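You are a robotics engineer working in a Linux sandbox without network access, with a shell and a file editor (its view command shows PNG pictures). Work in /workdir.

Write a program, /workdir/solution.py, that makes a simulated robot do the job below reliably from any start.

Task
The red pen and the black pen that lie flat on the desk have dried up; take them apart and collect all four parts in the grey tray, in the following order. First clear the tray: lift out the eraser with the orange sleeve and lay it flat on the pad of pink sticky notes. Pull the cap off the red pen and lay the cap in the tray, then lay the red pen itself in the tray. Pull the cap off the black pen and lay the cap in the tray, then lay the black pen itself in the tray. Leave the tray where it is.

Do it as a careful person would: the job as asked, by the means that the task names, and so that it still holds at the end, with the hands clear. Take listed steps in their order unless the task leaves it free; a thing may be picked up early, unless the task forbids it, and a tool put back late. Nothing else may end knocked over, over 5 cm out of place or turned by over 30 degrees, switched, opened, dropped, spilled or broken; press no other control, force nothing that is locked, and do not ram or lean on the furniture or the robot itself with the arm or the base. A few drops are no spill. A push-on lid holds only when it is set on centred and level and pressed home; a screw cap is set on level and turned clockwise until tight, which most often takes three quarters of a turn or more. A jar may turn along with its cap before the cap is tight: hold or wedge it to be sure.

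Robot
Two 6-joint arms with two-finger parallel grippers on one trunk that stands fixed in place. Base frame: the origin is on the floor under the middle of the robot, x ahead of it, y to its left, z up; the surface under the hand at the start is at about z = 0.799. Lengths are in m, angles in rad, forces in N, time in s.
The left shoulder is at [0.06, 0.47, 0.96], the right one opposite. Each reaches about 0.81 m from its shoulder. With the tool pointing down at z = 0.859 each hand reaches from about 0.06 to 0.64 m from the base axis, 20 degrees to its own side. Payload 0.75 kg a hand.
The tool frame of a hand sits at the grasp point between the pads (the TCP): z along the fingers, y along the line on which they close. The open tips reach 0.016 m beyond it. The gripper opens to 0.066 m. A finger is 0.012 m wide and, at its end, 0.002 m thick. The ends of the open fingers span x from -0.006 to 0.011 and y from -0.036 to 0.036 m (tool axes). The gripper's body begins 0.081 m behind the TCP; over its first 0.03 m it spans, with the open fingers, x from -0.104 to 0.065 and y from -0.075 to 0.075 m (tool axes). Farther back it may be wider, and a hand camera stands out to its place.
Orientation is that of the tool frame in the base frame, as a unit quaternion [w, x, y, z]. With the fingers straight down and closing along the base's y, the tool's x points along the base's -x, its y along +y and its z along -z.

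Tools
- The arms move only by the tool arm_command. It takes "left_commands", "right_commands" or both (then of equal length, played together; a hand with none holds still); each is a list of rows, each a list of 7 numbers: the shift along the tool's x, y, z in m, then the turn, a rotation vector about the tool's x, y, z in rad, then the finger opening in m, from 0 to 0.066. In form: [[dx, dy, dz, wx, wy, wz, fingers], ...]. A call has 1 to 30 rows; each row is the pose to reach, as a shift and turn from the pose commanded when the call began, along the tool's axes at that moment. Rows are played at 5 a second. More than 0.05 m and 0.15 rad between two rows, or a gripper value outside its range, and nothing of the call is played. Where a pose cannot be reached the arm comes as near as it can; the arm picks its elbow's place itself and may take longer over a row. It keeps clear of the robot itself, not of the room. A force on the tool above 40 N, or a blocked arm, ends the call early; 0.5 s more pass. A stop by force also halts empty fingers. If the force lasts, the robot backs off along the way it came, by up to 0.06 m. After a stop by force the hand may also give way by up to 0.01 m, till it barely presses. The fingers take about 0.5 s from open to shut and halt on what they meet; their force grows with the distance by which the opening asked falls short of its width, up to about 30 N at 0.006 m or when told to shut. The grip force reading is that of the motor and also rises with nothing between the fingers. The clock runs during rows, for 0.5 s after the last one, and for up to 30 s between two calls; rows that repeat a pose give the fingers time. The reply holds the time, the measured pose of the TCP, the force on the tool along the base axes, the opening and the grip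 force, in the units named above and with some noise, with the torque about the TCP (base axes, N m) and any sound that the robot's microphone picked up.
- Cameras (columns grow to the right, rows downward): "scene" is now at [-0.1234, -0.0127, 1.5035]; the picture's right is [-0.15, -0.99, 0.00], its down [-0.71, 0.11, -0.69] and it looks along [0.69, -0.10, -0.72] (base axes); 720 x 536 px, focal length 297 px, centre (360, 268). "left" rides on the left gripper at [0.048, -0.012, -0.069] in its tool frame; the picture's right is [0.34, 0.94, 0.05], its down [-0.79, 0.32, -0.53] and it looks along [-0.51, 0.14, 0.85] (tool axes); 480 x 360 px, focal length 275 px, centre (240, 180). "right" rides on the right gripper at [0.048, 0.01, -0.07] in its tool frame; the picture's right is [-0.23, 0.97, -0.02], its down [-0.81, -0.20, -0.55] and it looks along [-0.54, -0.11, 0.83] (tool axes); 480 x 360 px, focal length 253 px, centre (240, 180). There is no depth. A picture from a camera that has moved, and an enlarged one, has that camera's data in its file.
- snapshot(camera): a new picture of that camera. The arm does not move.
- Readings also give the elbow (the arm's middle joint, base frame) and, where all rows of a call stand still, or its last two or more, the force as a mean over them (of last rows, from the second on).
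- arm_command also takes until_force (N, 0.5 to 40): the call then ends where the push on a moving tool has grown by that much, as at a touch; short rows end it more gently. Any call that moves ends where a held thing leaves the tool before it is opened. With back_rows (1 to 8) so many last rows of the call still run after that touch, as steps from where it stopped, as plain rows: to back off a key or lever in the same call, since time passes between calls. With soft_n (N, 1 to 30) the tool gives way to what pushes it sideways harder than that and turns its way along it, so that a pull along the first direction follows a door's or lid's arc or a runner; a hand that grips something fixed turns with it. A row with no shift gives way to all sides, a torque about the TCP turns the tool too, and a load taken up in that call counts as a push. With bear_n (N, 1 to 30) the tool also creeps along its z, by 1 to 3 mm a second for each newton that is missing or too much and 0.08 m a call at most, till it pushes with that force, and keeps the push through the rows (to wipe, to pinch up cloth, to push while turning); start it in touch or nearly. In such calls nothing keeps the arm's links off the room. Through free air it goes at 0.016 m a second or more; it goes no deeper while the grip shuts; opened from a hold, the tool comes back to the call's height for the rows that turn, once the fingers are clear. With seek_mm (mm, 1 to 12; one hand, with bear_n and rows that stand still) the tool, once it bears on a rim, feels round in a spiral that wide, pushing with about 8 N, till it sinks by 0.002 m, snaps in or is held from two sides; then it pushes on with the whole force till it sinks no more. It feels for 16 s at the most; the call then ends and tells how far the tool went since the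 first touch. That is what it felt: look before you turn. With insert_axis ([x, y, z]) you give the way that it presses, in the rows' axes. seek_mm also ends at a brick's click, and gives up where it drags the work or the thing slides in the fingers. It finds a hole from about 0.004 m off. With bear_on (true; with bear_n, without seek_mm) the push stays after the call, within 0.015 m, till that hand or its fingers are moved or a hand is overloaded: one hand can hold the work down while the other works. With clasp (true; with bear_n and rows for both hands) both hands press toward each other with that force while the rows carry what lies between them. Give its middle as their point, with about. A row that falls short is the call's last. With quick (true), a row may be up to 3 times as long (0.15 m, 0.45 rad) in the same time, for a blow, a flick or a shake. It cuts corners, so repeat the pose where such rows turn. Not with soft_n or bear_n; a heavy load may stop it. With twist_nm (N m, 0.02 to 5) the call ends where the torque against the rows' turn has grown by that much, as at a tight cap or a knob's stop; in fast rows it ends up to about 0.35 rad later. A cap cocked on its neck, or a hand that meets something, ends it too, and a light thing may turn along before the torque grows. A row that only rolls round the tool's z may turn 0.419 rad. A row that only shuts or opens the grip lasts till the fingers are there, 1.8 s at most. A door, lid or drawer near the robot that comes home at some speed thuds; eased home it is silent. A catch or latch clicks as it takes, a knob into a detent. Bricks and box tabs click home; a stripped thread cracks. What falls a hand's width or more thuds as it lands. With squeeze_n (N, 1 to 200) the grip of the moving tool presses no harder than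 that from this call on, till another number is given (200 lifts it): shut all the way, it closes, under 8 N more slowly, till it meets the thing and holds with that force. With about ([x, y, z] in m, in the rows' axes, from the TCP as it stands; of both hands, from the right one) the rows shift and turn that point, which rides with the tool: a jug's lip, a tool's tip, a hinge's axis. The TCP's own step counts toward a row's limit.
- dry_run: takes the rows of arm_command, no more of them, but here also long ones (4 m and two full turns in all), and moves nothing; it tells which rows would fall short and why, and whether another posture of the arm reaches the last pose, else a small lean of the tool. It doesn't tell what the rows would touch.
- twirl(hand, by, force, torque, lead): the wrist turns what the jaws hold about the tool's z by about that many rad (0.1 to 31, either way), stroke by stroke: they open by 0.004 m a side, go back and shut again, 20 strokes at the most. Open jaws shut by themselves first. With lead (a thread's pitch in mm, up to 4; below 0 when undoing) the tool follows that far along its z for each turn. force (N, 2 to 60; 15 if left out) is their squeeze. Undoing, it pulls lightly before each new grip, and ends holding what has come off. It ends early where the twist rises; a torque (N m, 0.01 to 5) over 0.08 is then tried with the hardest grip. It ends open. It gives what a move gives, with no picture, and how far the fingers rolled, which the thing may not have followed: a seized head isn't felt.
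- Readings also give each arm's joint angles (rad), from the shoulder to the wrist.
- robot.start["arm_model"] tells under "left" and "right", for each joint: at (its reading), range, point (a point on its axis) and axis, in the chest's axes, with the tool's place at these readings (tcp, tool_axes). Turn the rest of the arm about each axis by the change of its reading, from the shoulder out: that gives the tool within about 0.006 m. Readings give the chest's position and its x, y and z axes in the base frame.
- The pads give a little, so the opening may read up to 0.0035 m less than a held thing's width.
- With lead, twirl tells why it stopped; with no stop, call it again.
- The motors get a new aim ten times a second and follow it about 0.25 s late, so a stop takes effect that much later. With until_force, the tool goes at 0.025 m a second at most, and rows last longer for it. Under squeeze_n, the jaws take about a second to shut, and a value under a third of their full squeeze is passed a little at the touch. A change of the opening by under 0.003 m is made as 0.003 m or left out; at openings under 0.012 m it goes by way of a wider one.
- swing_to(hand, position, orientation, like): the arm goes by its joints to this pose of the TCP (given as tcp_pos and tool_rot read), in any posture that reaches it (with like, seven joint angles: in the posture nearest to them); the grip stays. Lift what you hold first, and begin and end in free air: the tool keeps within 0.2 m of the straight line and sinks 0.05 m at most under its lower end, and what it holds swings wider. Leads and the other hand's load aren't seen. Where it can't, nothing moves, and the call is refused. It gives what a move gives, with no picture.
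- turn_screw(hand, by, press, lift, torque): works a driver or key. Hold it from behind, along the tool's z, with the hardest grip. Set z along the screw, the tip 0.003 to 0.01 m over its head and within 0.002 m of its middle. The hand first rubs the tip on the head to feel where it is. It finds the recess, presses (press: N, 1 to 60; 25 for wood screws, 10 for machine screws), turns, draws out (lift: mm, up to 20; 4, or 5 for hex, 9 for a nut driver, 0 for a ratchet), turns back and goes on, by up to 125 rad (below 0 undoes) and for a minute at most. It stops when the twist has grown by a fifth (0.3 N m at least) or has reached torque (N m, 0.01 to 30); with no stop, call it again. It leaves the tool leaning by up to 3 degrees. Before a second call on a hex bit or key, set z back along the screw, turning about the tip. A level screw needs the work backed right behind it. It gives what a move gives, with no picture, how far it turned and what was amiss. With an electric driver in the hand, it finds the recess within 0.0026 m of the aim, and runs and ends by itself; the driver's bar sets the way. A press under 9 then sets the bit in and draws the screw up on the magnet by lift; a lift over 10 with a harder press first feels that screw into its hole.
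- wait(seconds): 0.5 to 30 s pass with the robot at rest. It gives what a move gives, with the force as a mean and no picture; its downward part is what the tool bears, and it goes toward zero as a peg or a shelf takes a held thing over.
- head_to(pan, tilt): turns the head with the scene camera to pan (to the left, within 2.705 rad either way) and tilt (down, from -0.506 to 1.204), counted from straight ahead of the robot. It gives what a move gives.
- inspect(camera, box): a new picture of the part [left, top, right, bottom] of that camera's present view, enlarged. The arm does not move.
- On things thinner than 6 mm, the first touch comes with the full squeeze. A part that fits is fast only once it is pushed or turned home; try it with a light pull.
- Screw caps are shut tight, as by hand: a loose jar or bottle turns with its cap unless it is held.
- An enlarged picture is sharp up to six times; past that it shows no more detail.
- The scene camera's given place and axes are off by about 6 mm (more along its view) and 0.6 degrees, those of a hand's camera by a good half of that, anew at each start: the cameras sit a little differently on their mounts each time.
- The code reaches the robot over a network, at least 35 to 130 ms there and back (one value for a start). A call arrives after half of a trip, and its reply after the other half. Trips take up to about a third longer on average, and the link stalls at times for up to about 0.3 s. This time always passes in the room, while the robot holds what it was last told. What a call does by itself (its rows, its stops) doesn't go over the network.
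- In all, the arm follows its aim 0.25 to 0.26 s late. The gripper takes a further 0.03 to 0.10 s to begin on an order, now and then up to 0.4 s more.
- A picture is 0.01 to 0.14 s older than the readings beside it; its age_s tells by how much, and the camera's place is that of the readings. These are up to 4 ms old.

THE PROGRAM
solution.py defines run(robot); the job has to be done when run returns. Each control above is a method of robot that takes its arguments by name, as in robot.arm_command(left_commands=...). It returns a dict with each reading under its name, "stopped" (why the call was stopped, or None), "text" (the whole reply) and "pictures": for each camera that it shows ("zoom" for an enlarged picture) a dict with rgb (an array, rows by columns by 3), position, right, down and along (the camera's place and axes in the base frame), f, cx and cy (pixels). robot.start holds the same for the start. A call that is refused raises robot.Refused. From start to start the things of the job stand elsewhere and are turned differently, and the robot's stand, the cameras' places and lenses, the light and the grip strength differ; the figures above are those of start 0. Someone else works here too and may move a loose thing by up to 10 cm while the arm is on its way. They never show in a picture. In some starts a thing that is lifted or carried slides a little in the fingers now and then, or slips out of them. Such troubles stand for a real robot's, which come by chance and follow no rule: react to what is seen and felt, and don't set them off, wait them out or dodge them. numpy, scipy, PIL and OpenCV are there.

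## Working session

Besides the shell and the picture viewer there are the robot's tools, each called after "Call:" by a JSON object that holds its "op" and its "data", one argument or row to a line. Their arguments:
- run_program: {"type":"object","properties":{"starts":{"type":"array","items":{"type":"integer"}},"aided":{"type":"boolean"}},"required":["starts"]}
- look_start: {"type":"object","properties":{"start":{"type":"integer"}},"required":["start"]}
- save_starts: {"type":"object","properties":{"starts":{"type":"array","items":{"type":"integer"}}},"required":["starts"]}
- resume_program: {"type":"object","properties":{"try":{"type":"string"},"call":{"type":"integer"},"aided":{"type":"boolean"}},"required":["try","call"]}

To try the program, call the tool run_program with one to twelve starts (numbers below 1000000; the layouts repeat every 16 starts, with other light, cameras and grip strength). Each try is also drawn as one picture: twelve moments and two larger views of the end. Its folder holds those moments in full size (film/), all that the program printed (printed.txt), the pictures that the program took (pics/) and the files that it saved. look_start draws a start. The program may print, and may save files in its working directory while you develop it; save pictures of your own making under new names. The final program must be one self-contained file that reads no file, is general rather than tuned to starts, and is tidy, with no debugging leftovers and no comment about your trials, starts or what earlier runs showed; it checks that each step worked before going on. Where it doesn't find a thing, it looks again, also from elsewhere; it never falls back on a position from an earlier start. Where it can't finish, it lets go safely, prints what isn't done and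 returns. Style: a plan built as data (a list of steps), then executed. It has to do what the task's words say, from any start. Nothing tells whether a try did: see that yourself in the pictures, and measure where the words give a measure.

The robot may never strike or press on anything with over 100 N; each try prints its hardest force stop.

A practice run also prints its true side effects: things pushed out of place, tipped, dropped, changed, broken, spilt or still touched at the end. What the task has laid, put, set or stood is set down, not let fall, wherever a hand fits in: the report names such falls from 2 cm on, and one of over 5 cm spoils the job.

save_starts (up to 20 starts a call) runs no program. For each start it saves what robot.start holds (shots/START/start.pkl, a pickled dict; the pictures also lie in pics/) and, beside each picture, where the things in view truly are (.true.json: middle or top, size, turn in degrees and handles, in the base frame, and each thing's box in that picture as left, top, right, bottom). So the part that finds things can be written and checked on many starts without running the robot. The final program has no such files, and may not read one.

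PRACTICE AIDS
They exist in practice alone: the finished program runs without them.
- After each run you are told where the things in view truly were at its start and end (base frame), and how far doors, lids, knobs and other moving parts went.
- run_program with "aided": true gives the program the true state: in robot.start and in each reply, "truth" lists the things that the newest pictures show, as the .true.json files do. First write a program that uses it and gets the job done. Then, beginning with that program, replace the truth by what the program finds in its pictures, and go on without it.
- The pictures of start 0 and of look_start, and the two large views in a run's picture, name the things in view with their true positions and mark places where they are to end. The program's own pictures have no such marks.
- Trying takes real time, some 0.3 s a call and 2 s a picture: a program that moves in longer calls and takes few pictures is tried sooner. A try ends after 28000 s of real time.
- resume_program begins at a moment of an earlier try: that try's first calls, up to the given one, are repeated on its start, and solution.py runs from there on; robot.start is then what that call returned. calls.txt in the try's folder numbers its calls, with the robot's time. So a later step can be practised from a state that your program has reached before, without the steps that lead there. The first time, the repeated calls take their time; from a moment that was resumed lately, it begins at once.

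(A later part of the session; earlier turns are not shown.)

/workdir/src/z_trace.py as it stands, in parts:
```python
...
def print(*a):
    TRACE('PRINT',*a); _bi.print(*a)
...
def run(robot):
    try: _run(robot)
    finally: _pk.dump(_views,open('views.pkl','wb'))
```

```bash
cd /workdir && cat src/e_job.py src/z_trace.py build.py
```

```text
# ---------------------------------------------------------------- the job

def in_work_area(xy):
    return (xy[:, 0] > 0.22) & (xy[:, 0] < 0.8) & (np.abs(xy[:, 1]) < 0.48)


def around(centre, radius):
    return lambda xy: np.linalg.norm(xy - centre, axis=1) < radius


class Job:
    SURE = 0.42     # least edge contrast of a thing that counts as seen

    def __init__(self, robot):
        self.link = Link(robot)
        self.arms = [Arm(self.link, name) for name in ("left", "right")]
        self.desk_z = ROUGH_DESK[2]
        self.scene = self.desk_map = self.overview = self.slant = None
        self.things = {}            # what the latest survey found
        self.last_at = {}           # where to look first for each thing
        self.capped = {"red": True, "black": True}      # None while in doubt

    # ---- looking

    def enlarge(self, xy, angle):
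        """An enlarged scene picture, this angle wide, around a place on the desk."""
        height, width = self.scene.rgb.shape[:2]
        size = np.array([1, height / width]) * np.clip(angle * self.scene.f, width / 6, width)
        corner = np.clip(self.scene.project(at_height(xy, self.desk_z)) - size / 2, 0, [width, height] - size)
        box = [int(v) for v in (*corner, *(corner + size))]
        view = View(self.link.call("inspect", camera="scene", box=box)["pictures"]["zoom"])
        TRACE_VIEW("zoom", view, None)
        return view

    def prepare(self):
        """Aim the head, map the desk, and find the desk's height and the hands' true poses."""
        start = self.link.robot.start["pictures"]
        first = [(View(start[arm.name]), *arm.read_frame()) for arm in self.arms]
        sight = ROUGH_DESK - start["scene"]["position"]
        self.link.call("head_to", pan=0.0, tilt=float(np.arctan2(-sight[2], sight[0])))
        for arm, picture in zip(self.arms, first):
            self.park(arm)
            arm.mount = mount_error([picture, (View(arm.snapshot()), *arm.read_frame())], arm.width)
        self.scene = View(self.link.call("snapshot", camera="scene")["pictures"]["scene"])
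        wide = self.enlarge(ROUGH_DESK[:2], 1.1)
        self.desk_map = DeskMap(wide, self.desk_z)
        for arm in self.arms:
            for x, y in ((0.38, 0.25), (0.42, 0.12), (0.34, 0.18), (0.48, 0.2)):
                arm.go(np.array([x, arm.side * y, self.desk_z + 0.16, -arm.side * 0.7, 0, 0]), 0.02)
                if arm.locate(self.desk_map, 12)[1]:
                    break
            else:
                raise Setback(f"the {arm.name} hand's camera did not recognise the desk")
            self.park(arm)
        error = np.mean([arm.offset[2] for arm in self.arms])
        self.desk_z -= error
        for arm in self.arms:
            arm.offset = arm.offset - error * sight / sight[2]
        self.desk_map = DeskMap(wide, self.desk_z)
        TRACE("desk", self.desk_z * 1000, [(a.mount * 1000, a.offset * 1000) for a in self.arms])

    def support(self, name, xy):
        """Height of what a thing at this place lies on."""
        if SHAPES[kind_of(name)].grips:
            for base in (self.things.get("tray"), self.things.get("pad")):
                if base and base.distance(xy) < 0:
                    return base.floor
        return self.desk_z

    def spot(self, view, name, allowed):
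        thing = find(view, name, self.desk_z, allowed)
        if thing and self.support(name, thing.xy) != self.desk_z:
            thing = find(view, name, self.support(name, thing.xy), around(thing.xy, 0.04))
        TRACE("   spot", name, thing and (thing.xy * 1000, round(np.degrees(thing.yaw)), round(thing.scale, 2), round(thing.score, 2)))
        return thing if thing and thing.score > self.SURE else None

    def note(self, thing):
        if thing:
            self.things[thing.name] = thing
            self.last_at[thing.name] = thing.xy
        return thing

    def search(self, view, name):
        """Look for a thing in a view, first near where it last was."""
        near = name in self.last_at and self.spot(view, name, around(self.last_at[name], 0.13))
        return self.note(near or self.spot(view, name, in_work_area))

    def survey(self):
        """Take the hands out of the way and see where everything lies."""
        for arm in self.arms:
            self.withdraw(arm)
        self.overview = self.enlarge(ROUGH_DESK[:2], 0.95)
        self.things = {}
        names = ["tray", "pad", "eraser"]
        for colour, capped in self.capped.items():
            if capped is None:
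                capped = self.capped[colour] = self.looks_capped(colour)
            names += [f"{colour} {part}" for part in (["pen"] if capped else ["cap", "barrel"])]
        for name in names:
            if not self.holder(name):
                self.search(self.overview, name)

    def looks_capped(self, colour):
        cap, barrel = (self.spot(self.overview, f"{colour} {part}", in_work_area) for part in ("cap", "barrel"))
        if cap and barrel:
            return bool(barrel.distance(cap.xy) < 0.012 and abs(barrel.local(cap.xy)[1]) < 0.006)
        return self.spot(self.overview, f"{colour} pen", in_work_area) is not None

    def measure(self, name):
        """The exact place of a thing, from a close picture; searches on if it isn't in sight."""
        if name in self.last_at:
            xy = self.last_at[name]
            if self.note(self.spot(self.enlarge(xy, 0.35), name, around(xy, 0.08))):
                return self.things[name]
        self.things.pop(name, None)
        for view in self.other_views(self.last_at.get(name, ROUGH_DESK[:2])):
            if self.search(view, name):
                return self.things[name]
        raise Setback(f"the {name} is nowhere to be seen")

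    def other_views(self, xy):
        """Close scene pictures all over the desk, then pictures from the free hands."""
        for centre in combinations((0.38, 0.64), (0, -0.28, 0.28)):
            yield self.enlarge(centre, 0.55)
        for arm, target in itertools.product(self.arms, (xy, ROUGH_DESK[:2])):
            if not arm.load:
                towards = target - arm.shoulder[:2]
                heading = np.arctan2(towards[1], towards[0])
                stand = arm.shoulder[:2] + direction(heading) * np.clip(np.linalg.norm(towards) - 0.05, 0.3, 0.52)
                arm.go(np.r_[stand, self.desk_z + 0.17, heading, 0, 0], 0.02)
                arm.set_fingers(0.066)
                view, known = arm.locate(self.desk_map)
                self.park(arm)
                if known:
                    yield view

    def others(self, name):
        return [thing for thing in self.things.values() if thing.name != name]

    def holder(self, name):
        return next((arm for arm in self.arms if arm.load and arm.load.name == name), None)

    def confirm(self, arm, thing):
        """With the hand close over its work: correct its pose, and see that the thing is still there."""
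        view, known = arm.locate(self.desk_map)
        if not known:
            close = arm.pose
            arm.go(shifted(close, -0.02, 0.04))
            if not arm.locate(self.desk_map, 8)[1]:
                raise Setback(f"the {arm.name} hand's camera did not recognise the desk")
        if thing:
            TRACE_CONFIRM(self, arm, view, thing)

    # ---- moving

    def park(self, arm):
        goal = np.array([0.28, arm.side * 0.47, self.desk_z + 0.19, -arm.side * 0.7, 0, 0])
        if np.linalg.norm(arm.pose[:3] - goal[:3]) > 0.04:
            arm.rise(self.desk_z + TRAVEL)
            arm.go(goal, 0.03, 0.03)

    def withdraw(self, arm):
        """Clear the view: an empty hand parks, a loaded one waits low over the desk."""
        if not arm.load:
            self.park(arm)
            return
        arm.rise(self.desk_z + CARRY)
        arm.go(np.array([0.44, arm.side * 0.27, self.desk_z + CARRY, -arm.side * np.pi / 2, 0, arm.load.lean]), 0.02)

    def grasp(self, arm, hold, pose, thing):
        arm.opening = hold.width + OPEN_BY
        hover = shifted(pose, -0.02, 0.035)
        arm.go(np.r_[hover[:2], self.desk_z + TRAVEL, hover[3:]], 0.015, 0.03)
        arm.go(hover, 0.006)
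        self.confirm(arm, thing)
        arm.go(shifted(pose, up=0.015), 0.003, 0.01)
        on_desk = thing.z == self.desk_z
        if arm.sink(shifted(pose, up=0 if on_desk else 0.0005), touch=on_desk) > 0.005:
            raise Setback(f"the fingers came down on something beside the {hold.name}")
        arm.set_fingers(0)
        TRACE("grasped", hold, arm.width, (arm.pose - pose)[:3] * 1000)
        if not 0.004 < arm.width < 1.5 * hold.width:
            arm.set_fingers(max(arm.width, hold.width) + RELEASE_BY)
            raise Setback(f"the fingers did not close on the {hold.name}")
        arm.load = replace(hold, width=arm.width)
        TRACE_VIEW("held", arm.view(arm.snapshot()), arm)

    def release(self, arm):
        arm.load = None
        arm.set_fingers(arm.width + RELEASE_BY)
        arm.rise(self.desk_z + CARRY)

    def deliver(self, route, base):
        """Carry what a hand holds, low over the desk, and set it down."""
        arm, name = route.arm, route.hold.name
        arm.rise(self.desk_z + CARRY)
        hover = np.r_[route.leave[:2], self.desk_z + CARRY, route.leave[3:]]
        arm.go(shifted(hover, -0.01), 0.01)
        self.confirm(arm, base)
        arm.go(shifted(route.leave, up=0.025), 0.003, 0.01)
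        left = arm.sink(route.leave, touch=False)
        TRACE("set down", name, left * 1000, route.rest[:3] * 1000, np.degrees(wrap(route.rest[3])))
        if left > 0.015:
            raise Setback(f"something is in the way under the {name}")
        TRACE_VIEW("down", arm.view(arm.snapshot()), arm)
        self.last_at[name] = route.rest[:2]
        self.release(arm)

    def route(self, name, places):
        arm = self.holder(name)
        if not len(places[0]):
            return None
        if arm:
            return best_leave(arm, arm.load, arm.pose, places, self.others(name), self.desk_z)
        return best_route(self.arms, self.things[name], places, self.others(name), self.desk_z)

    def transfer(self, name, route, base=None):
        TRACE("ROUTE", name, route.arm.name, round(route.cost, 1), route.hold, np.degrees(route.take[3:]), np.degrees(route.leave[3:]))
        if not self.holder(name):
            self.grasp(route.arm, route.hold, route.take, self.things[name])
        self.deliver(route, base)

    def desk_places(self, name):
        """Free places on the bare desk between the arms, with their costs."""
        rests = combinations(np.arange(0.35, 0.54, 0.02), np.arange(-0.14, 0.15, 0.02), [self.desk_z],
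                             np.arange(24) * np.pi / 12)
        along = np.linspace(-0.6, 0.6, 7)[:, None] * SHAPES[kind_of(name)].length
        points = rests[:, None, :2] + along * direction(rests[:, None, 3])
        bare = self.overview.sample(self.overview.wood, at_height(points, self.desk_z)) > 0.5
        if name in self.things:
            bare |= self.things[name].distance(points) < 0.02
        return rests, rest_cost(name, rests, self.others(name), 0.04) * 3 + 20 * (1 - bare.mean(axis=1))

    def relay(self, name, places):
        """A route to a place on the desk from where the thing can be taken on to the places."""
        rests, costs = self.desk_places(name)
        costs = costs + 20 * np.linalg.norm(rests[:, :2] - [0.46, 0], axis=1)
        best, least = None, np.inf
        for yaw in np.arange(6) * np.pi / 6:
            alike = np.abs(wrap(rests[:, 3] - yaw, np.pi)) < 0.01
            first = self.route(name, usable(rests[alike], costs[alike], 60))
            if first:
                there = Thing(name, first.rest[:2], first.rest[3], first.rest[2])
                second = best_route(self.arms, there, places, self.others(name), self.desk_z)
                if second and first.cost + second.cost < least:
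                    best, least = first, first.cost + second.cost
        return best and replace(best, cost=least)

    # ---- the steps: each has a check whether it is done and a go at it

    def places(self, name, base):
        if base.kind == "pad":
            return pad_places(base)
        if self.slant is None:
            self.slant = -min(self.arms, key=lambda arm: np.linalg.norm(base.xy - arm.shoulder[:2])).side
        return tray_places(name, base, self.slant, self.others(name))

    def is_laid(self, name, base_name):
        base = self.measure(base_name)
        if self.holder(name):
            return False
        thing = self.measure(name)
        overhang = base.distance(thing.axis()).max()
        TRACE("overhang", name, overhang * 1000, base.local(thing.xy) * 1000)
        return overhang < (0.006 if base.kind == "pad" else 0.0)

    def lay(self, name, base_name):
        base = self.things[base_name]
        places = self.places(name, base)
        route = self.route(name, places)
        if route is None or route.cost > 10:
            detour = self.relay(name, places)
            TRACE("relay?", route and route.cost, detour and detour.cost)
            if detour and (route is None or detour.cost < route.cost):
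                route, base = detour, None
        if route is None:
            raise Setback(f"no hand can bring the {name} to the {base_name}")
        self.transfer(name, route, base)

    def is_uncapped(self, colour):
        return self.capped[colour] is False

    def uncap(self, colour):
        pen = self.measure(f"{colour} pen")
        others = self.others(pen.name)
        (cost,), (roles,) = best_pull(self.arms, colour, rest_of(pen), others, self.desk_z)
        TRACE("pull cost", cost)
        if cost > 3:
            rests, costs = self.desk_places(pen.name)
            costs = costs + 5 * np.linalg.norm(rests[:, :2] - [0.42, 0], axis=1)
            costs += 2 * best_pull(self.arms, colour, rests, others, self.desk_z)[0]
            route = self.route(pen.name, usable(rests, costs, 100))
            if route and route.cost < 2 * cost:
                self.transfer(pen.name, route)
                return
        if not np.isfinite(cost):
            raise Setback(f"the hands cannot both reach the {pen.name}")
        try:
            for arm, hold in roles:
                self.grasp(arm, hold, hold.poses(rest_of(pen))[0], pen)
            self.capped[colour] = None
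            self.pull()
        except Setback:
            self.let_go()
            raise
        self.capped[colour] = False
        for arm, hold in roles:
            self.last_at[hold.name] = arm.pose[:2]
        (barrel_arm, _), (cap_arm, _) = roles
        cap_arm.load = replace(cap_arm.load, along=0.0)
        self.put_down(barrel_arm)
        self.release(barrel_arm)

    def pull(self):
        """Both hands hold the pen. The arm that is less stretched draws its part away."""
        self.link.call("arm_command", **{arm.name + "_commands": arm.rows(shifted(arm.pose, up=0.012), 0.004)
                                         for arm in self.arms})
        puller, keeper = sorted(self.arms, key=lambda arm: -arm.joints(*arm.read_frame())[1])

        def apart():
            return np.linalg.norm(puller.pose[:2] - keeper.pose[:2])

        start, line = apart(), puller.pose
        for _ in range(12):
            drawn = (line[:2] - puller.pose[:2]) @ direction(line[3])
            reply = puller.move(shifted(line, -drawn - 0.015), 0.004)
            TRACE("pull", (apart() - start) * 1000, keeper.pose[:3] * 1000, reply[keeper.name + "_contact_force"], keeper.width)
            keeper.check_load()
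            if apart() - start > PULL_STROKE - 0.012:
                return
        raise Setback("the cap did not come off")

    def put_down(self, arm):
        """Lower what a hand holds straight onto what is under it."""
        pose = arm.pose
        pose[2] = self.support(arm.load.name, pose[:2]) + 0.001
        arm.sink(pose, touch=False)

    def let_go(self):
        """Set down whatever is still held, and open the fingers."""
        for arm in self.arms:
            try:
                if arm.load:
                    self.put_down(arm)
            except Setback as setback:
                print(setback)
        for arm in self.arms:
            arm.load = None
            if arm.opening == 0:
                arm.set_fingers(arm.width + OPEN_BY)

    def carry_out(self, action, *arguments):
        """Work at a step of the plan until a new look shows it done."""
        is_done, attempt = {"lay": (self.is_laid, self.lay), "uncap": (self.is_uncapped, self.uncap)}[action]
        for count in range(ATTEMPTS + 1):
            TRACE("STEP", action, arguments, count, "t", self.link.readings["t"])
            try:
                self.survey()
                if is_done(*arguments):
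                    return True
                if count < ATTEMPTS:
                    attempt(*arguments)
            except Setback as setback:
                print(f"{describe(action, *arguments)}: {setback}")
        return False


def describe(action, name, base=None):
    return f"lay the {name} on the {base}" if action == "lay" else f"pull the cap off the {name} pen"


def run(robot):
    job = Job(robot)
    pending = list(PLAN)
    try:
        job.prepare()
        while pending and job.carry_out(*pending[0]):
            pending.pop(0)
    except (Setback, robot.Refused) as trouble:
        print(trouble)
    job.let_go()
    for arm in job.arms:
        job.park(arm)
    for step in pending:
        print("Not done:", describe(*step))
    if not pending:
        print("Done: the eraser lies on the pad and the four parts lie in the tray.")


import pickle as _pk, builtins as _bi
np.set_printoptions(precision=1, suppress=True, linewidth=250, legacy='1.25')
_log=open('trace.txt','w'); _views=[]; _n=[0]
def TRACE(*a):
    _bi.print(f'[{_n[0]}]',*[round(float(x),3) if isinstance(x,(float,np.floating)) else x for x in a],file=_log,flush=True)
def print(*a):
    TRACE('PRINT',*a); _bi.print(*a)
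def TRACE_CALL(c,k,o):
    _n[0]+=1
    extra=[l for l in o['text'].split('\n') if not l.startswith(('t:','left_','right_','chest','head pan','left joints','right joints','taken')) and 'times;' not in l]
    if extra or o.get('stopped'): TRACE('NOTE',c,o.get('stopped'),[e for e in extra if e!=o.get('stopped')])
def TRACE_VIEW(tag,v,arm,**more):
    _views.append(dict(n=_n[0],tag=tag,rgb=cv2.imencode('.png',v.rgb.astype(np.uint8))[1],position=v.position,axes=v.axes,f=v.f,centre=v.centre,clear=np.packbits(v.clear>0.5),
        pose=arm and arm.pose,frame=arm and arm.frame(),width=arm and arm.width,load=arm and arm.load and vars(arm.load),**more))
def TRACE_CONFIRM(job,arm,view,thing):
    _views[-1]['thing']=vars(thing)
    c,s=edge_contrast(view,thing.name,np.array([[*thing.xy,thing.yaw,thing.scale]]),thing.z,[min(0.004,thing.shape.width/4)])
    t=find(view,thing.name,thing.z,around(thing.xy,0.03))
    TRACE('confirm',thing.name,c.sum()/max(s.sum(),1),s.mean(),t and (thing.local(t.xy)*1000,round(np.degrees(wrap(t.yaw-thing.yaw,np.pi))),round(t.score,2)))
_run=run
def run(robot):
    try: _run(robot)
    finally: _pk.dump(_views,open('views.pkl','wb'))
import sys,glob,re
parts=sorted(glob.glob('/workdir/src/[a-y]_*.py'))
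s=''.join(open(p).read() for p in parts)
if len(sys.argv)>1 and sys.argv[1]=='final':
    s=''.join(l for l in s.splitlines(True) if not l.lstrip().startswith('TRACE'))
else: s+=open('/workdir/src/z_trace.py').read()
compile(s,'solution.py','exec')
open('/workdir/solution.py','w').write(s); print(len(s.splitlines()),'lines')
```

View /workdir/runs/007_start0/film.png

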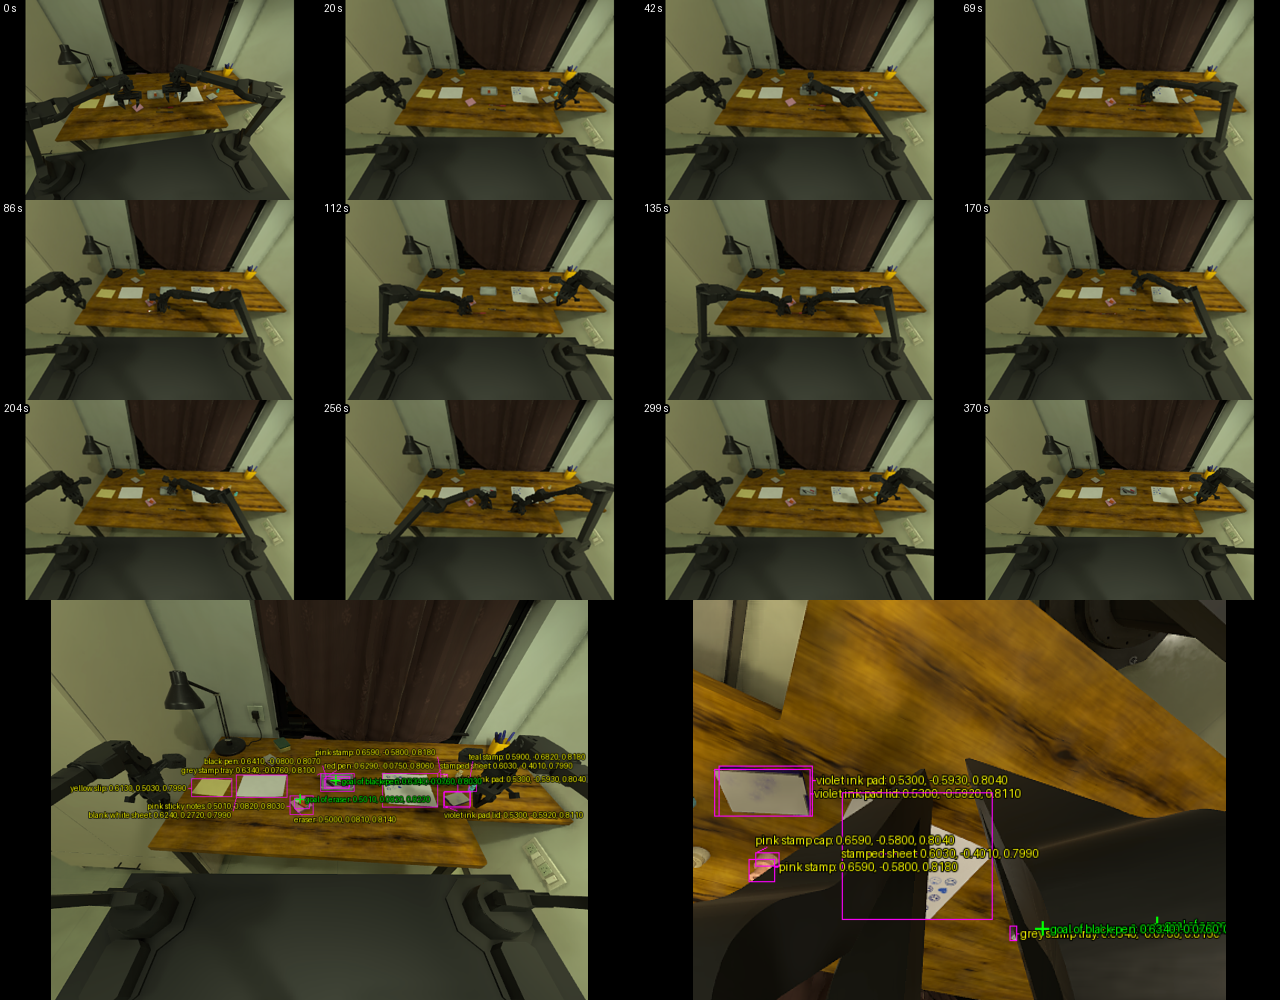

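```bash
cd /workdir && grep -v "  move\|   spot" runs/007_start0/trace.txt | cut -c1-230
```

```text
[9] align 0.86 [ 0.3  1.3 -1.7] [-9.9 -4.3 -4.4]
[12] align 0.86 [ 0.5  0.4 -3.2] [-11.6   3.2  -3.7]
[13] desk 804.049 [(array([-1.8, -0.7,  1.3]), array([-13.6,  -4.3,  -0.4])), (array([-2.3,  2.3,  5.2]), array([-15.3,   3.2,   0.4]))]
[13] STEP lay ('eraser', 'pad') 0 t 20.4
[16] overhang eraser 185.792 [-16.2 201.2]
[16] relay? 13.64 14.861
[16] ROUTE eraser right 13.6 Hold(name='eraser', along=-0.003, skew=0.13962634015954636, lean=0.6457718232379019, width=0.022355839075957198) [ 5.7  0.  37. ] [56.6  0.  37. ]
[21] align 0.51 [-0.4  0.5 -1. ] [-11.8   0.5   5.8]
[21] confirm eraser 0.708 1.0 (array([-1.2,  3.8]), -1, 1.0)
[28] grasped Hold(name='eraser', along=-0.003, skew=0.13962634015954636, lean=0.6457718232379019, width=0.022355839075957198) 0.022 [ 1.2 -0.2  1.4]
[34] align 0.77 [ 0.8 -0.3  0.5] [ 9.9 -7.6 -2.6]
[34] confirm pad 0.713 0.778 (array([ 0.4, -0.5]), 89, 0.57)
[39] set down eraser 9.57 [483.   76.2 813. ] 48.588
[43] STEP lay ('eraser', 'pad') 1 t 54.9
[49] overhang eraser 1.835 [0.3 3.7]
[49] STEP uncap ('red',) 0 t 61.6
[51] pull cost 25.464
[51] ROUTE red pen right 1.8 Hold(name='red pen', along=0.005, skew=3.141592653589793, lean=0.4363323129985824, width=0.011738940921652405) [84.4  0.  25. ] [90.  0. 25.]
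[55] align 0.69 [-0.  -0.   0.2] [ 1.7  6.9 -1.2]
[55] confirm red pen 0.776 0.82 (array([-3.6,  0.3]), 1, 0.66)
[64] grasped Hold(name='red pen', along=0.005, skew=3.141592653589793, lean=0.4363323129985824, width=0.011738940921652405) 0.006 [-2.   0.9 -2.8]
[69] align 0.77 [ 0.2 -0.1 -0.1] [ 1.7 -4.8  0.4]
[77] set down red pen -0.295 [370.  20. 804.] -90.0
[81] STEP uncap ('red',) 1 t 95.3
[85] pull cost 0.342
[89] align 0.71 [-1.4  0.9 -0.7] [-1.1 -3.4  3. ]
[89] confirm red pen 0.671 1.0 (array([-2.7, -0.7]), 0, 0.66)
[99] grasped Hold(name='red barrel', along=-0.041, skew=0.0, lean=0.6283185307179586, width=0.008) 0.006 [ 2.  -0.6 -2.4]
[104] align 0.7 [-0.  -0.2 -0.1] [0.4 1.2 0.5]
[104] confirm red pen 0.459 1.0 (array([2.7, 1.3]), 1, 0.72)
[113] grasped Hold(name='red cap', along=0.047, skew=3.141592653589793, lean=0.6283185307179586, width=0.012) 0.012 [ 1.5 -0.6 -2. ]
[116] pull 0.169 [364.6 -18.3 811. ] [1.6, 7.7, -7.5] 0.012
[117] pull 0.34 [362.2 -13.6 813. ] [3.7, 14.5, -10.4] 0.012
[118] NOTE arm_command None ['heard: pop']
[118] pull 37.926 [372.3 -21.7 812. ] [6.6, 7.0, -7.0] 0.012
[119] pull 55.077 [372.3 -21.7 812. ] [6.6, 7.6, -8.5] 0.012
[121] STEP uncap ('red',) 2 t 142.9
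[126] STEP lay ('red cap', 'tray') 0 t 152.4
[129] ROUTE red cap right 2.0 Hold(name='red cap', along=0.0, skew=3.141592653589793, lean=0.6283185307179586, width=0.0119) [90.2 -0.6 36.5] [57.7  0.  36. ]
[131] align 0.76 [0.  0.3 0.2] [-8.   0.7  0.3]
[131] confirm tray 0.944 0.5 (array([-1.5,  0.1]), 0, 0.47)
[139] set down red cap 0.354 [ 616.7 -115.5  808. ] -122.344
[143] STEP lay ('red cap', 'tray') 1 t 169.6
[148] overhang red cap -17.078 [36.3 10.3]
[148] STEP lay ('red barrel', 'tray') 0 t 174.9
[151] overhang red barrel 245.188 [147.4 246.6]
[151] ROUTE red barrel right 3.3 Hold(name='red barrel', along=0.0, skew=3.141592653589793, lean=0.5585053606381855, width=0.007914564040945858) [91.1  0.  32. ] [ 62.7 -18.   32. ]
[156] align 0.74 [ 0.1 -0.3 -0.3] [ 7.5 -3.1  0.1]
[156] confirm red barrel 0.524 0.75 (array([-9.4,  0.2]), 0, 0.53)
[165] grasped Hold(name='red barrel', along=0.0, skew=3.141592653589793, lean=0.5585053606381855, width=0.007914564040945858) 0.006 [ 0.4  2.3 -2.2]
[170] align 0.79 [-0.1  0.3  0.1] [-7.   2.4 -0.7]
[170] confirm tray 1.0 0.361 (array([0. , 0.2]), 0, 0.36)
[177] set down red barrel -0.247 [609.5 -75.1 808. ] -117.283
[181] STEP lay ('red barrel', 'tray') 1 t 210.4
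[186] overhang red barrel -14.415 [-0.4 -0.1]
[186] STEP uncap ('black',) 0 t 215.7
[188] pull cost 0.848
[192] align 0.69 [ 0.7 -0.1 -0. ] [-0.9  7.  -0.2]
[192] confirm black pen 0.478 1.0 (array([ 3.2, -1.9]), -2, 0.43)
[200] grasped Hold(name='black barrel', along=-0.041, skew=0.0, lean=0.6283185307179586, width=0.008) 0.006 [ 0.2 -0.5 -1.7]
[205] align 0.73 [-0.2 -0.3 -0.2] [6.3 4.  0.2]
[205] confirm black pen 0.627 0.9 (array([-2.8,  0.6]), 1, 0.58)
[213] grasped Hold(name='black cap', along=0.047, skew=3.141592653589793, lean=0.6283185307179586, width=0.012) 0.012 [-0.2  1.3 -1.5]
[216] pull -0.186 [ 401.6 -101.3  810.4] [17.4, -28.2, -6.1] 0.006
[217] NOTE arm_command None ['heard: pop']
[217] pull 31.202 [410.6 -94.7 809.9] [19.7, -22.9, -6.8] 0.006
[218] pull 45.116 [410.6 -94.7 809.8] [18.9, -23.6, -5.6] 0.006
[219] pull 60.36 [410.6 -94.7 809.8] [20.3, -23.5, -5.7] 0.006
[224] STEP uncap ('black',) 1 t 261.3
[227] NOTE arm_command stopped in row 1 (left hand): the force on the tool passed its limit at 40 N (the readings are from after the stop); the commanded pose is now the measured one ['stops so far: 1, the hardest at 40 N']
[228] NOTE arm_command None ['stops so far: 1, the hardest at 40 N']
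[229] NOTE arm_command None ['stops so far: 1, the hardest at 40 N']
[230] NOTE arm_command None ['stops so far: 1, the hardest at 40 N']
[231] NOTE arm_command None ['stops so far: 1, the hardest at 40 N']
[232] STEP lay ('black cap', 'tray') 0 t 273.1
[233] NOTE arm_command None ['stops so far: 1, the hardest at 40 N']
[235] ROUTE black cap right 2.4 Hold(name='black cap', along=0.0, skew=3.141592653589793, lean=0.6283185307179586, width=0.0122) [90.3 -0.1 36.1] [42.8  0.  36. ]
[236] NOTE arm_command None ['stops so far: 1, the hardest at 40 N']
[237] align 0.78 [0.5 0.1 0.1] [-6.9 -4.7 -0.2]
[237] confirm tray 0.888 0.306 (array([25.7,  1.1]), -1, 0.24)
[238] NOTE arm_command None ['stops so far: 1, the hardest at 40 N']
[239] NOTE arm_command None ['stops so far: 1, the hardest at 40 N']
[240] NOTE arm_command None ['stops so far: 1, the hardest at 40 N']
[241] NOTE arm_command None ['stops so far: 1, the hardest at 40 N']
[242] NOTE arm_command None ['stops so far: 1, the hardest at 40 N']
[243] NOTE arm_command None ['stops so far: 1, the hardest at 40 N']
[243] set down black cap -0.929 [599.7 -44.7 808. ] -137.246
[245] NOTE arm_command None ['stops so far: 1, the hardest at 40 N']
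[246] NOTE arm_command None ['stops so far: 1, the hardest at 40 N']
[247] NOTE arm_command None ['stops so far: 1, the hardest at 40 N']
[247] STEP lay ('black cap', 'tray') 1 t 291.8
[248] NOTE arm_command None ['stops so far: 1, the hardest at 40 N']
[249] NOTE arm_command None ['stops so far: 1, the hardest at 40 N']
[252] overhang black cap -21.603 [30.   9.3]
[252] STEP lay ('black barrel', 'tray') 0 t 297.3
[255] overhang black barrel 172.145 [  61.2 -204.3]
[255] ROUTE black barrel right 4.7 Hold(name='black barrel', along=0.0, skew=3.141592653589793, lean=0.5585053606381855, width=0.007770965538824606) [80.  0. 32.] [ 62.8 -18.   32. ]
[256] NOTE arm_command None ['stops so far: 1, the hardest at 40 N']
[257] NOTE arm_command None ['stops so far: 1, the hardest at 40 N']
[258] NOTE arm_command None ['stops so far: 1, the hardest at 40 N']
[259] align 0.62 [-0.2 -0.3 -0.1] [ 7.   3.3 -0.2]
[259] confirm black barrel 0.0 0.725 (array([ 7.8, -9.5]), 4, 0.44)
[260] NOTE arm_command None ['stops so far: 1, the hardest at 40 N']
[261] NOTE arm_command None ['stops so far: 1, the hardest at 40 N']
[262] NOTE arm_command None ['stops so far: 1, the hardest at 40 N']
[263] NOTE arm_command None ['stops so far: 1, the hardest at 40 N']
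[264] NOTE arm_command None ['stops so far: 1, the hardest at 40 N']
[265] NOTE arm_command None ['stops so far: 1, the hardest at 40 N']
[266] NOTE arm_command None ['stops so far: 1, the hardest at 40 N']
[267] NOTE arm_command None ['stops so far: 1, the hardest at 40 N']
[268] NOTE arm_command None ['stops so far: 1, the hardest at 40 N']
[269] NOTE arm_command None ['stops so far: 1, the hardest at 40 N']
[269] grasped Hold(name='black barrel', along=0.0, skew=3.141592653589793, lean=0.5585053606381855, width=0.007770965538824606) 0.0 [-0.7  1.4 -2.6]
[270] NOTE arm_command None ['stops so far: 1, the hardest at 40 N']
[270] PRINT lay the black barrel on the tray: the fingers did not close on the black barrel
[270] STEP lay ('black barrel', 'tray') 1 t 318.3
[271] NOTE arm_command None ['stops so far: 1, the hardest at 40 N']
[272] NOTE arm_command None ['stops so far: 1, the hardest at 40 N']
[273] NOTE arm_command None ['stops so far: 1, the hardest at 40 N']
[276] overhang black barrel 248.683 [  98.9 -288.5]
[276] ROUTE black barrel right 4.5 Hold(name='black barrel', along=0.0, skew=3.141592653589793, lean=0.5585053606381855, width=0.00752) [94.4  0.  32. ] [62.7 -9.  32. ]
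[277] NOTE arm_command None ['stops so far: 1, the hardest at 40 N']
[278] NOTE arm_command None ['stops so far: 1, the hardest at 40 N']
[279] align 0.65 [-0.2 -0.2  0.1] [2.2 0.9 1. ]
[279] confirm black barrel 0.609 0.825 (array([7.4, 0.3]), 0, 0.5)
[280] NOTE arm_command None ['stops so far: 1, the hardest at 40 N']
[281] NOTE arm_command None ['stops so far: 1, the hardest at 40 N']
[282] NOTE arm_command None ['stops so far: 1, the hardest at 40 N']
[283] NOTE arm_command None ['stops so far: 1, the hardest at 40 N']
[284] NOTE arm_command None ['stops so far: 1, the hardest at 40 N']
[285] NOTE arm_command None ['stops so far: 1, the hardest at 40 N']
[286] NOTE arm_command None ['stops so far: 1, the hardest at 40 N']
[287] NOTE arm_command None ['stops so far: 1, the hardest at 40 N']
[288] NOTE arm_command None ['stops so far: 1, the hardest at 40 N']
[288] grasped Hold(name='black barrel', along=0.0, skew=3.141592653589793, lean=0.5585053606381855, width=0.00752) 0.006 [ 0.8  0.7 -1.2]
[290] NOTE arm_command None ['stops so far: 1, the hardest at 40 N']
[291] NOTE arm_command None ['stops so far: 1, the hardest at 40 N']
[292] NOTE arm_command None ['stops so far: 1, the hardest at 40 N']
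[293] NOTE arm_command None ['stops so far: 1, the hardest at 40 N']
[294] NOTE arm_command None ['stops so far: 1, the hardest at 40 N']
[295] align 0.8 [ 0.5  0.2 -0. ] [-9.1 -3.1 -0.9]
[295] confirm tray 1.0 0.333 (array([-17.3,  -0.4]), 0, 0.36)
[296] NOTE arm_command None ['stops so far: 1, the hardest at 40 N']
[297] NOTE arm_command None ['stops so far: 1, the hardest at 40 N']
[298] NOTE arm_command None ['stops so far: 1, the hardest at 40 N']
[299] NOTE arm_command None ['stops so far: 1, the hardest at 40 N']
[300] NOTE arm_command None ['stops so far: 1, the hardest at 40 N']
[301] NOTE arm_command None ['stops so far: 1, the hardest at 40 N']
[302] NOTE arm_command None ['stops so far: 1, the hardest at 40 N']
[303] NOTE arm_command None ['stops so far: 1, the hardest at 40 N']
[304] NOTE arm_command None ['stops so far: 1, the hardest at 40 N']
[305] NOTE arm_command None ['stops so far: 1, the hardest at 40 N']
[306] NOTE arm_command None ['stops so far: 1, the hardest at 40 N']
[306] set down black barrel 4.609 [612.5 -75.3 808. ] -117.31
[308] NOTE arm_command None ['stops so far: 1, the hardest at 40 N']
[309] NOTE arm_command None ['stops so far: 1, the hardest at 40 N']
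[310] NOTE arm_command None ['stops so far: 1, the hardest at 40 N']
[310] STEP lay ('black barrel', 'tray') 2 t 361.9
[311] NOTE arm_command None ['stops so far: 1, the hardest at 40 N']
[312] NOTE arm_command None ['stops so far: 1, the hardest at 40 N']
[315] overhang black barrel -12.173 [-4.4 -4.4]
[315] PRINT Done: the eraser lies on the pad and the four parts lie in the tray.
```

```bash
cd /workdir && sed -i "s/and 'times;' not in l\]/and 'times;' not in l and 'stops so far' not in l]/" src/z_trace.py && cat dev/mont.py && cat > dev/vw.py <<'EOF'
import sys,pickle,cv2,numpy as np,glob
def load(run):
    p=glob.glob(f'/workdir/runs/{run}')[0] if not run.startswith('/') else run
    return pickle.load(open(p+'/views.pkl','rb'))
def img(v): return cv2.imdecode(v['rgb'],1)
def sheet(vs,out,cols=3,w=480,labels=None):
    ims=[]
    for i,v in enumerate(vs):
        im=v if isinstance(v,np.ndarray) else img(v)
        im=cv2.resize(im,(w,int(w*0.75)),interpolation=cv2.INTER_AREA)
        t=labels[i] if labels else ('' if isinstance(v,np.ndarray) else f"{v['n']} {v['tag']}")
        cv2.putText(im,t,(4,16),0,0.55,(255,255,255),1,cv2.LINE_AA); ims.append(im)
    while len(ims)%cols: ims.append(ims[0]*0)
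    cv2.imwrite(out,np.vstack([np.hstack(ims[i:i+cols]) for i in range(0,len(ims),cols)])[...,::-1])
if __name__=='__main__':
    vs=load(sys.argv[1])
    if len(sys.argv)==2: print([(v['n'],v['tag']) for v in vs])
    else:
        cols,w=int(sys.argv[2]),int(sys.argv[3]); sel=sys.argv[4:]
        sheet([v for v in vs if str(v['n']) in sel or v['tag'] in sel],'/workdir/pics/v.png',cols,w)
EOF
python3 dev/vw.py 007_start0; sed -n '/^\[34\]/,/^\[43\]/p' runs/007_start0/trace.txt | cut -c1-200;  sed -n '/^\[219\]/,/^\[235\]/p' runs/007_start0/trace.txt | grep -v NOTE | cut -c1-200; sed -n '/^\[247\]/,/^\[276\]/p' runs/007_start0/trace.txt | grep spot; python3 dev/vw.py 007_start0 3 520 29 40 49 252 255 259 276 307 315
```

```text
import sys
from PIL import Image
def mont(files,out,cols=2,scale=1.0):
    ims=[Image.open(f).convert('RGB') if isinstance(f,str) else Image.fromarray(f) for f in files]
    ims=[i.resize((int(i.width*scale),int(i.height*scale)),Image.LANCZOS) for i in ims]
    w=max(i.width for i in ims);h=max(i.height for i in ims)
    W=Image.new('RGB',(w*cols,h*((len(ims)+cols-1)//cols)))
    for k,i in enumerate(ims): W.paste(i,((k%cols)*w,(k//cols)*h))
    W.save(out)
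if __name__=='__main__':
    mont(sys.argv[4:],sys.argv[1],int(sys.argv[2]),float(sys.argv[3]))
[(7, 'zoom'), (9, 'left'), (12, 'right'), (14, 'zoom'), (15, 'zoom'), (16, 'zoom'), (21, 'right'), (29, 'held'), (34, 'right'), (40, 'down'), (47, 'zoom'), (48, 'zoom'), (49, 'zoom'), (50, 'zoom'), (51, 'zoom'), (55, 'right'), (65, 'held'), (69, 'right'), (78, 'down'), (84, 'zoom'), (85, 'zoom'), (89, 'left'), (100, 'held'), (104, 'right'), (114, 'held'), (126, 'zoom'), (128, 'zoom'), (129, 'zoom'), (131, 'right'), (140, 'down'), (146, 'zoom'), (147, 'zoom'), (148, 'zoom'), (149, 'zoom'), (150, 'zoom'), (151, 'zoom'), (156, 'right'), (166, 'held'), (170, 'right'), (178, 'down'), (184, 'zoom'), (185, 'zoom'), (186, 'zoom'), (187, 'zoom'), (188, 'zoom'), (192, 'left'), (201, 'held'), (205, 'right'), (214, 'held'), (232, 'zoom'), (234, 'zoom'), (235, 'zoom'), (237, 'right'), (244, 'down'), (250, 'zoom'), (251, 'zoom'), (252, 'zoom'), (253, 'zoom'), (254, 'zoom'), (255, 'zoom'), (259, 'right'), (274, 'zoom'), (275, 'zoom'), (276, 'zoom'), (279, 'right'), (289, 'held'), (295, 'right'), (307, 'down'), (313, 'zoom'), (314, 'zoom'), (315, 'zoom')]
[34] align 0.77 [ 0.8 -0.3  0.5] [ 9.9 -7.6 -2.6]
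[34] confirm pad 0.713 0.778 (array([ 0.4, -0.5]), 89, 0.57)
[35]   move right [481.   73.9 843. ] [56.6  0.  37. ] err [-0.7 -1.  -0.9] [ 0.1  0.2 -0. ] [-19.6, -23.9, 1.0] 0.022
[36]   move right [481.   73.9 838.1] [56.6  0.  37. ] err [1.1 1.3 0.1] [ 0.3 -0.1 -0.3] [-19.8, -25.6, 1.1] 0.022
[37]   move right [481.   73.9 834.2] [56.6  0.  37. ] err [-1.6 -0.4 -6. ] [ 0.1  0.1 -0.5] [19.9, 22.9, -4.0] 0.022
[38]   move right [481.   73.9 824.2] [56.6  0.  37. ] err [-0.5  0.6  3.3] [0.1 0.1 0. ] [-18.0, -20.8, 2.6] 0.022
[39]   move right [481.   73.9 823.6] [56.6  0.  37. ] err [0.7 0.9 4. ] [-0.1 -0.2  0.3] [2.8, 3.8, 5.2] 0.022
[39] set down eraser 9.57 [483.   76.2 813. ] 48.588
[42]   move right [482.   74.7 846. ] [56.6 -0.3 37.4] err [ -0.7  -1.9 -11.4] [-0.4  0.1 -0.9] [0.9, 2.4, -7.8] 0.029
[43]   move right [482.   74.7 846. ] [56.6 -0.3 37.4] err [0.7 1.9 4. ] [0.2 0.  0.6] [13.4, 16.6, -6.5] 0.029
[219]   move right [ 382.9 -238.1  806.9] [80.3  0.2 35.3] err [-0.5 -0.1  0. ] [0.2 0.2 0.2] [10.3, 5.5, -9.7] 0.012
[219] pull 60.36 [410.6 -94.7 809.8] [20.3, -23.5, -5.7] 0.006
[220]   move left [410.6 -94.7 805.8] [-99.7   0.7  36.3] err [-0.6  1.1  3. ] [-0.2 -0.3 -0.1] [4.8, -7.2, 3.1] 0.006
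[221]   move left [410.6 -94.7 805. ] [-99.7   0.7  36.3] err [-1.1  1.5  0.2] [-0.2 -0.3 -0.1] [5.5, -6.1, 5.1] 0.006
[223]   move left [409.2 -92.8 846. ] [-100.     0.3   36.1] err [  0.7  -0.3 -11.2] [ 0.4 -0.6 -0.6] [-3.1, 2.5, -10.1] 0.013
[224]   move left [409.2 -92.8 846. ] [-100.     0.3   36.1] err [-0.8 -0.6  0.8] [-0.3  0.   0.1] [25.5, -30.4, -3.3] 0.013
[224] STEP uncap ('black',) 1 t 261.3
[225]   move left [408.4 -93.4 879. ] [-100.3    0.3   36.2] err [ -0.    0.2 -13.4] [ 0.2 -0.6 -0.4] [-7.0, 8.9, -7.8] 0.013
[226]   move left [408.4 -93.4 879. ] [-100.3    0.3   36.2] err [-0.8  0.9 -7.7] [ 0.1 -0.7 -0.7] [-0.2, 1.0, -8.7] 0.013
[227]   move left [408.4 -93.4 879. ] [-100.3    0.3   36.2] err [-0.7 -0.4  4.3] [-0.2 -0.1  0. ] [-20.6, 25.0, -3.0] 0.013
[228]   move left [280. 470. 994.] [-40.1   0.    0. ] err [-0.  -5.4  8.5] [ 0.2 -1.2  0.4] [0.8, -1.4, -10.0] 0.013
[229]   move right [ 382.3 -238.2  846. ] [80.5  0.3 35.6] err [-0.1 -0.6 -7.6] [ 0.   0.6 -0.6] [0.4, 2.0, -10.6] 0.012
[230]   move right [ 382.3 -238.2  846. ] [80.5  0.3 35.6] err [ 1.1  0.5 -0.1] [ 0.   0.1 -0.1] [11.4, 5.3, -7.4] 0.012
[231]   move right [ 440. -270.  846.] [90.  0. 36.] err [-2.8  1.7 -0.5] [-0.5  0.4  0.5] [-13.7, -1.4, 2.8] 0.012
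[232]    spot tray (array([609. , -75.1]), -92, 0.98, 0.9)
[232]    spot pad (array([483.5,  75.8]), 124, 0.9, 0.89)
[232]    spot eraser (array([480.6,  73.3]), 54, 0.98, 0.68)
[232]    spot red cap (array([ 617.3, -112. ]), 58, 0.94, 0.94)
[232]    spot red barrel (array([ 610.6, -121.2]), -119, 1.03, 0.23)
[232]    spot red barrel (array([748.8, 211.7]), -45, 0.94, 0.27)
[232]    spot black barrel (array([ 402. , -127.2]), -100, 0.94, 0.42)
[232]    spot black barrel (array([ 402. , -127.2]), -100, 0.94, 0.42)
[232] STEP lay ('black cap', 'tray') 0 t 273.1
[233]   move right [ 440. -270.  846.] [90.  0. 36.] err [-0.7  0.5 -0.3] [ 0.3 -0.1  0.1] [-11.3, -1.9, 3.0] 0.012
[234]    spot tray (array([608.9, -75.2]), -92, 0.98, 0.9)
[234]    spot pad (array([483.6,  75.8]), 123, 0.9, 0.89)
[234]    spot eraser (array([480.6,  73.2]), 54, 0.98, 0.68)
[234]    spot red cap (array([ 617.3, -111.8]), -122, 0.94, 0.95)
[234]    spot red barrel (array([ 610.5, -121.2]), -119, 1.03, 0.23)
[234]    spot red barrel (array([749.4, 211.4]), -47, 0.96, 0.25)
[234]    spot black barrel (array([ 403.6, -129.5]), -99, 0.97, 0.38)
[234]    spot black barrel (array([ 532., -308.]), -30, 0.97, 0.4)
[235]    spot tray (array([608.5, -75.1]), 88, 0.97, 0.99)
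[250]    spot tray (array([608.9, -75.1]), -92, 0.98, 0.91)
[250]    spot pad (array([483.4,  75.9]), -56, 0.9, 0.9)
[250]    spot eraser (array([480.6,  73.3]), 54, 0.98, 0.68)
[250]    spot red cap (array([ 617.3, -112. ]), -122, 0.94, 0.94)
[250]    spot red barrel (array([ 610.8, -119.3]), -121, 0.98, 0.22)
[250]    spot red barrel (array([749.8, 210.5]), -47, 0.97, 0.26)
[250]    spot black cap (array([601.4, -45.2]), -138, 0.98, 0.87)
[250]    spot black barrel (array([ 402. , -128.6]), -100, 0.96, 0.46)
[251]    spot tray (array([608.5, -75. ]), 88, 0.97, 0.99)
[252]    spot black cap (array([600.4, -44.7]), 39, 1.02, 0.87)
[253]    spot tray (array([609. , -75.1]), -92, 0.98, 0.91)
[253]    spot pad (array([483.6,  75.9]), 124, 0.9, 0.89)
[253]    spot eraser (array([480.5,  73.1]), 54, 0.98, 0.68)
[253]    spot red cap (array([ 617.3, -112. ]), -122, 0.94, 0.94)
[253]    spot red barrel (array([ 610.6, -121.5]), -119, 1.03, 0.23)
[253]    spot red barrel (array([749.3, 212.2]), -46, 0.94, 0.26)
[253]    spot black cap (array([601.2, -45.1]), -139, 0.97, 0.88)
[253]    spot black barrel (array([ 402.7, -126.5]), -100, 0.94, 0.47)
[254]    spot tray (array([608.5, -75.3]), -92, 0.97, 0.99)
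[255]    spot black barrel (array([ 402. , -128.4]), -100, 0.97, 0.7)
[274]    spot tray (array([609. , -75.1]), 87, 0.98, 0.91)
[274]    spot pad (array([483.7,  75.9]), 124, 0.9, 0.89)
[274]    spot eraser (array([480.7,  73.1]), 53, 0.98, 0.68)
[274]    spot red cap (array([ 617.3, -112. ]), 58, 0.94, 0.94)
[274]    spot red barrel (array([ 610.6, -121.3]), -119, 1.03, 0.23)
[274]    spot red barrel (array([749.1, 211.3]), -46, 0.94, 0.27)
[274]    spot black cap (array([601.2, -45.1]), -139, 0.97, 0.88)
[274]    spot black barrel (array([ 316.7, -165.7]), -86, 0.96, 0.54)
[275]    spot tray (array([608.5, -75.1]), -92, 0.97, 0.99)
[276]    spot black barrel (array([ 316.3, -162.3]), -86, 0.94, 0.61)
```

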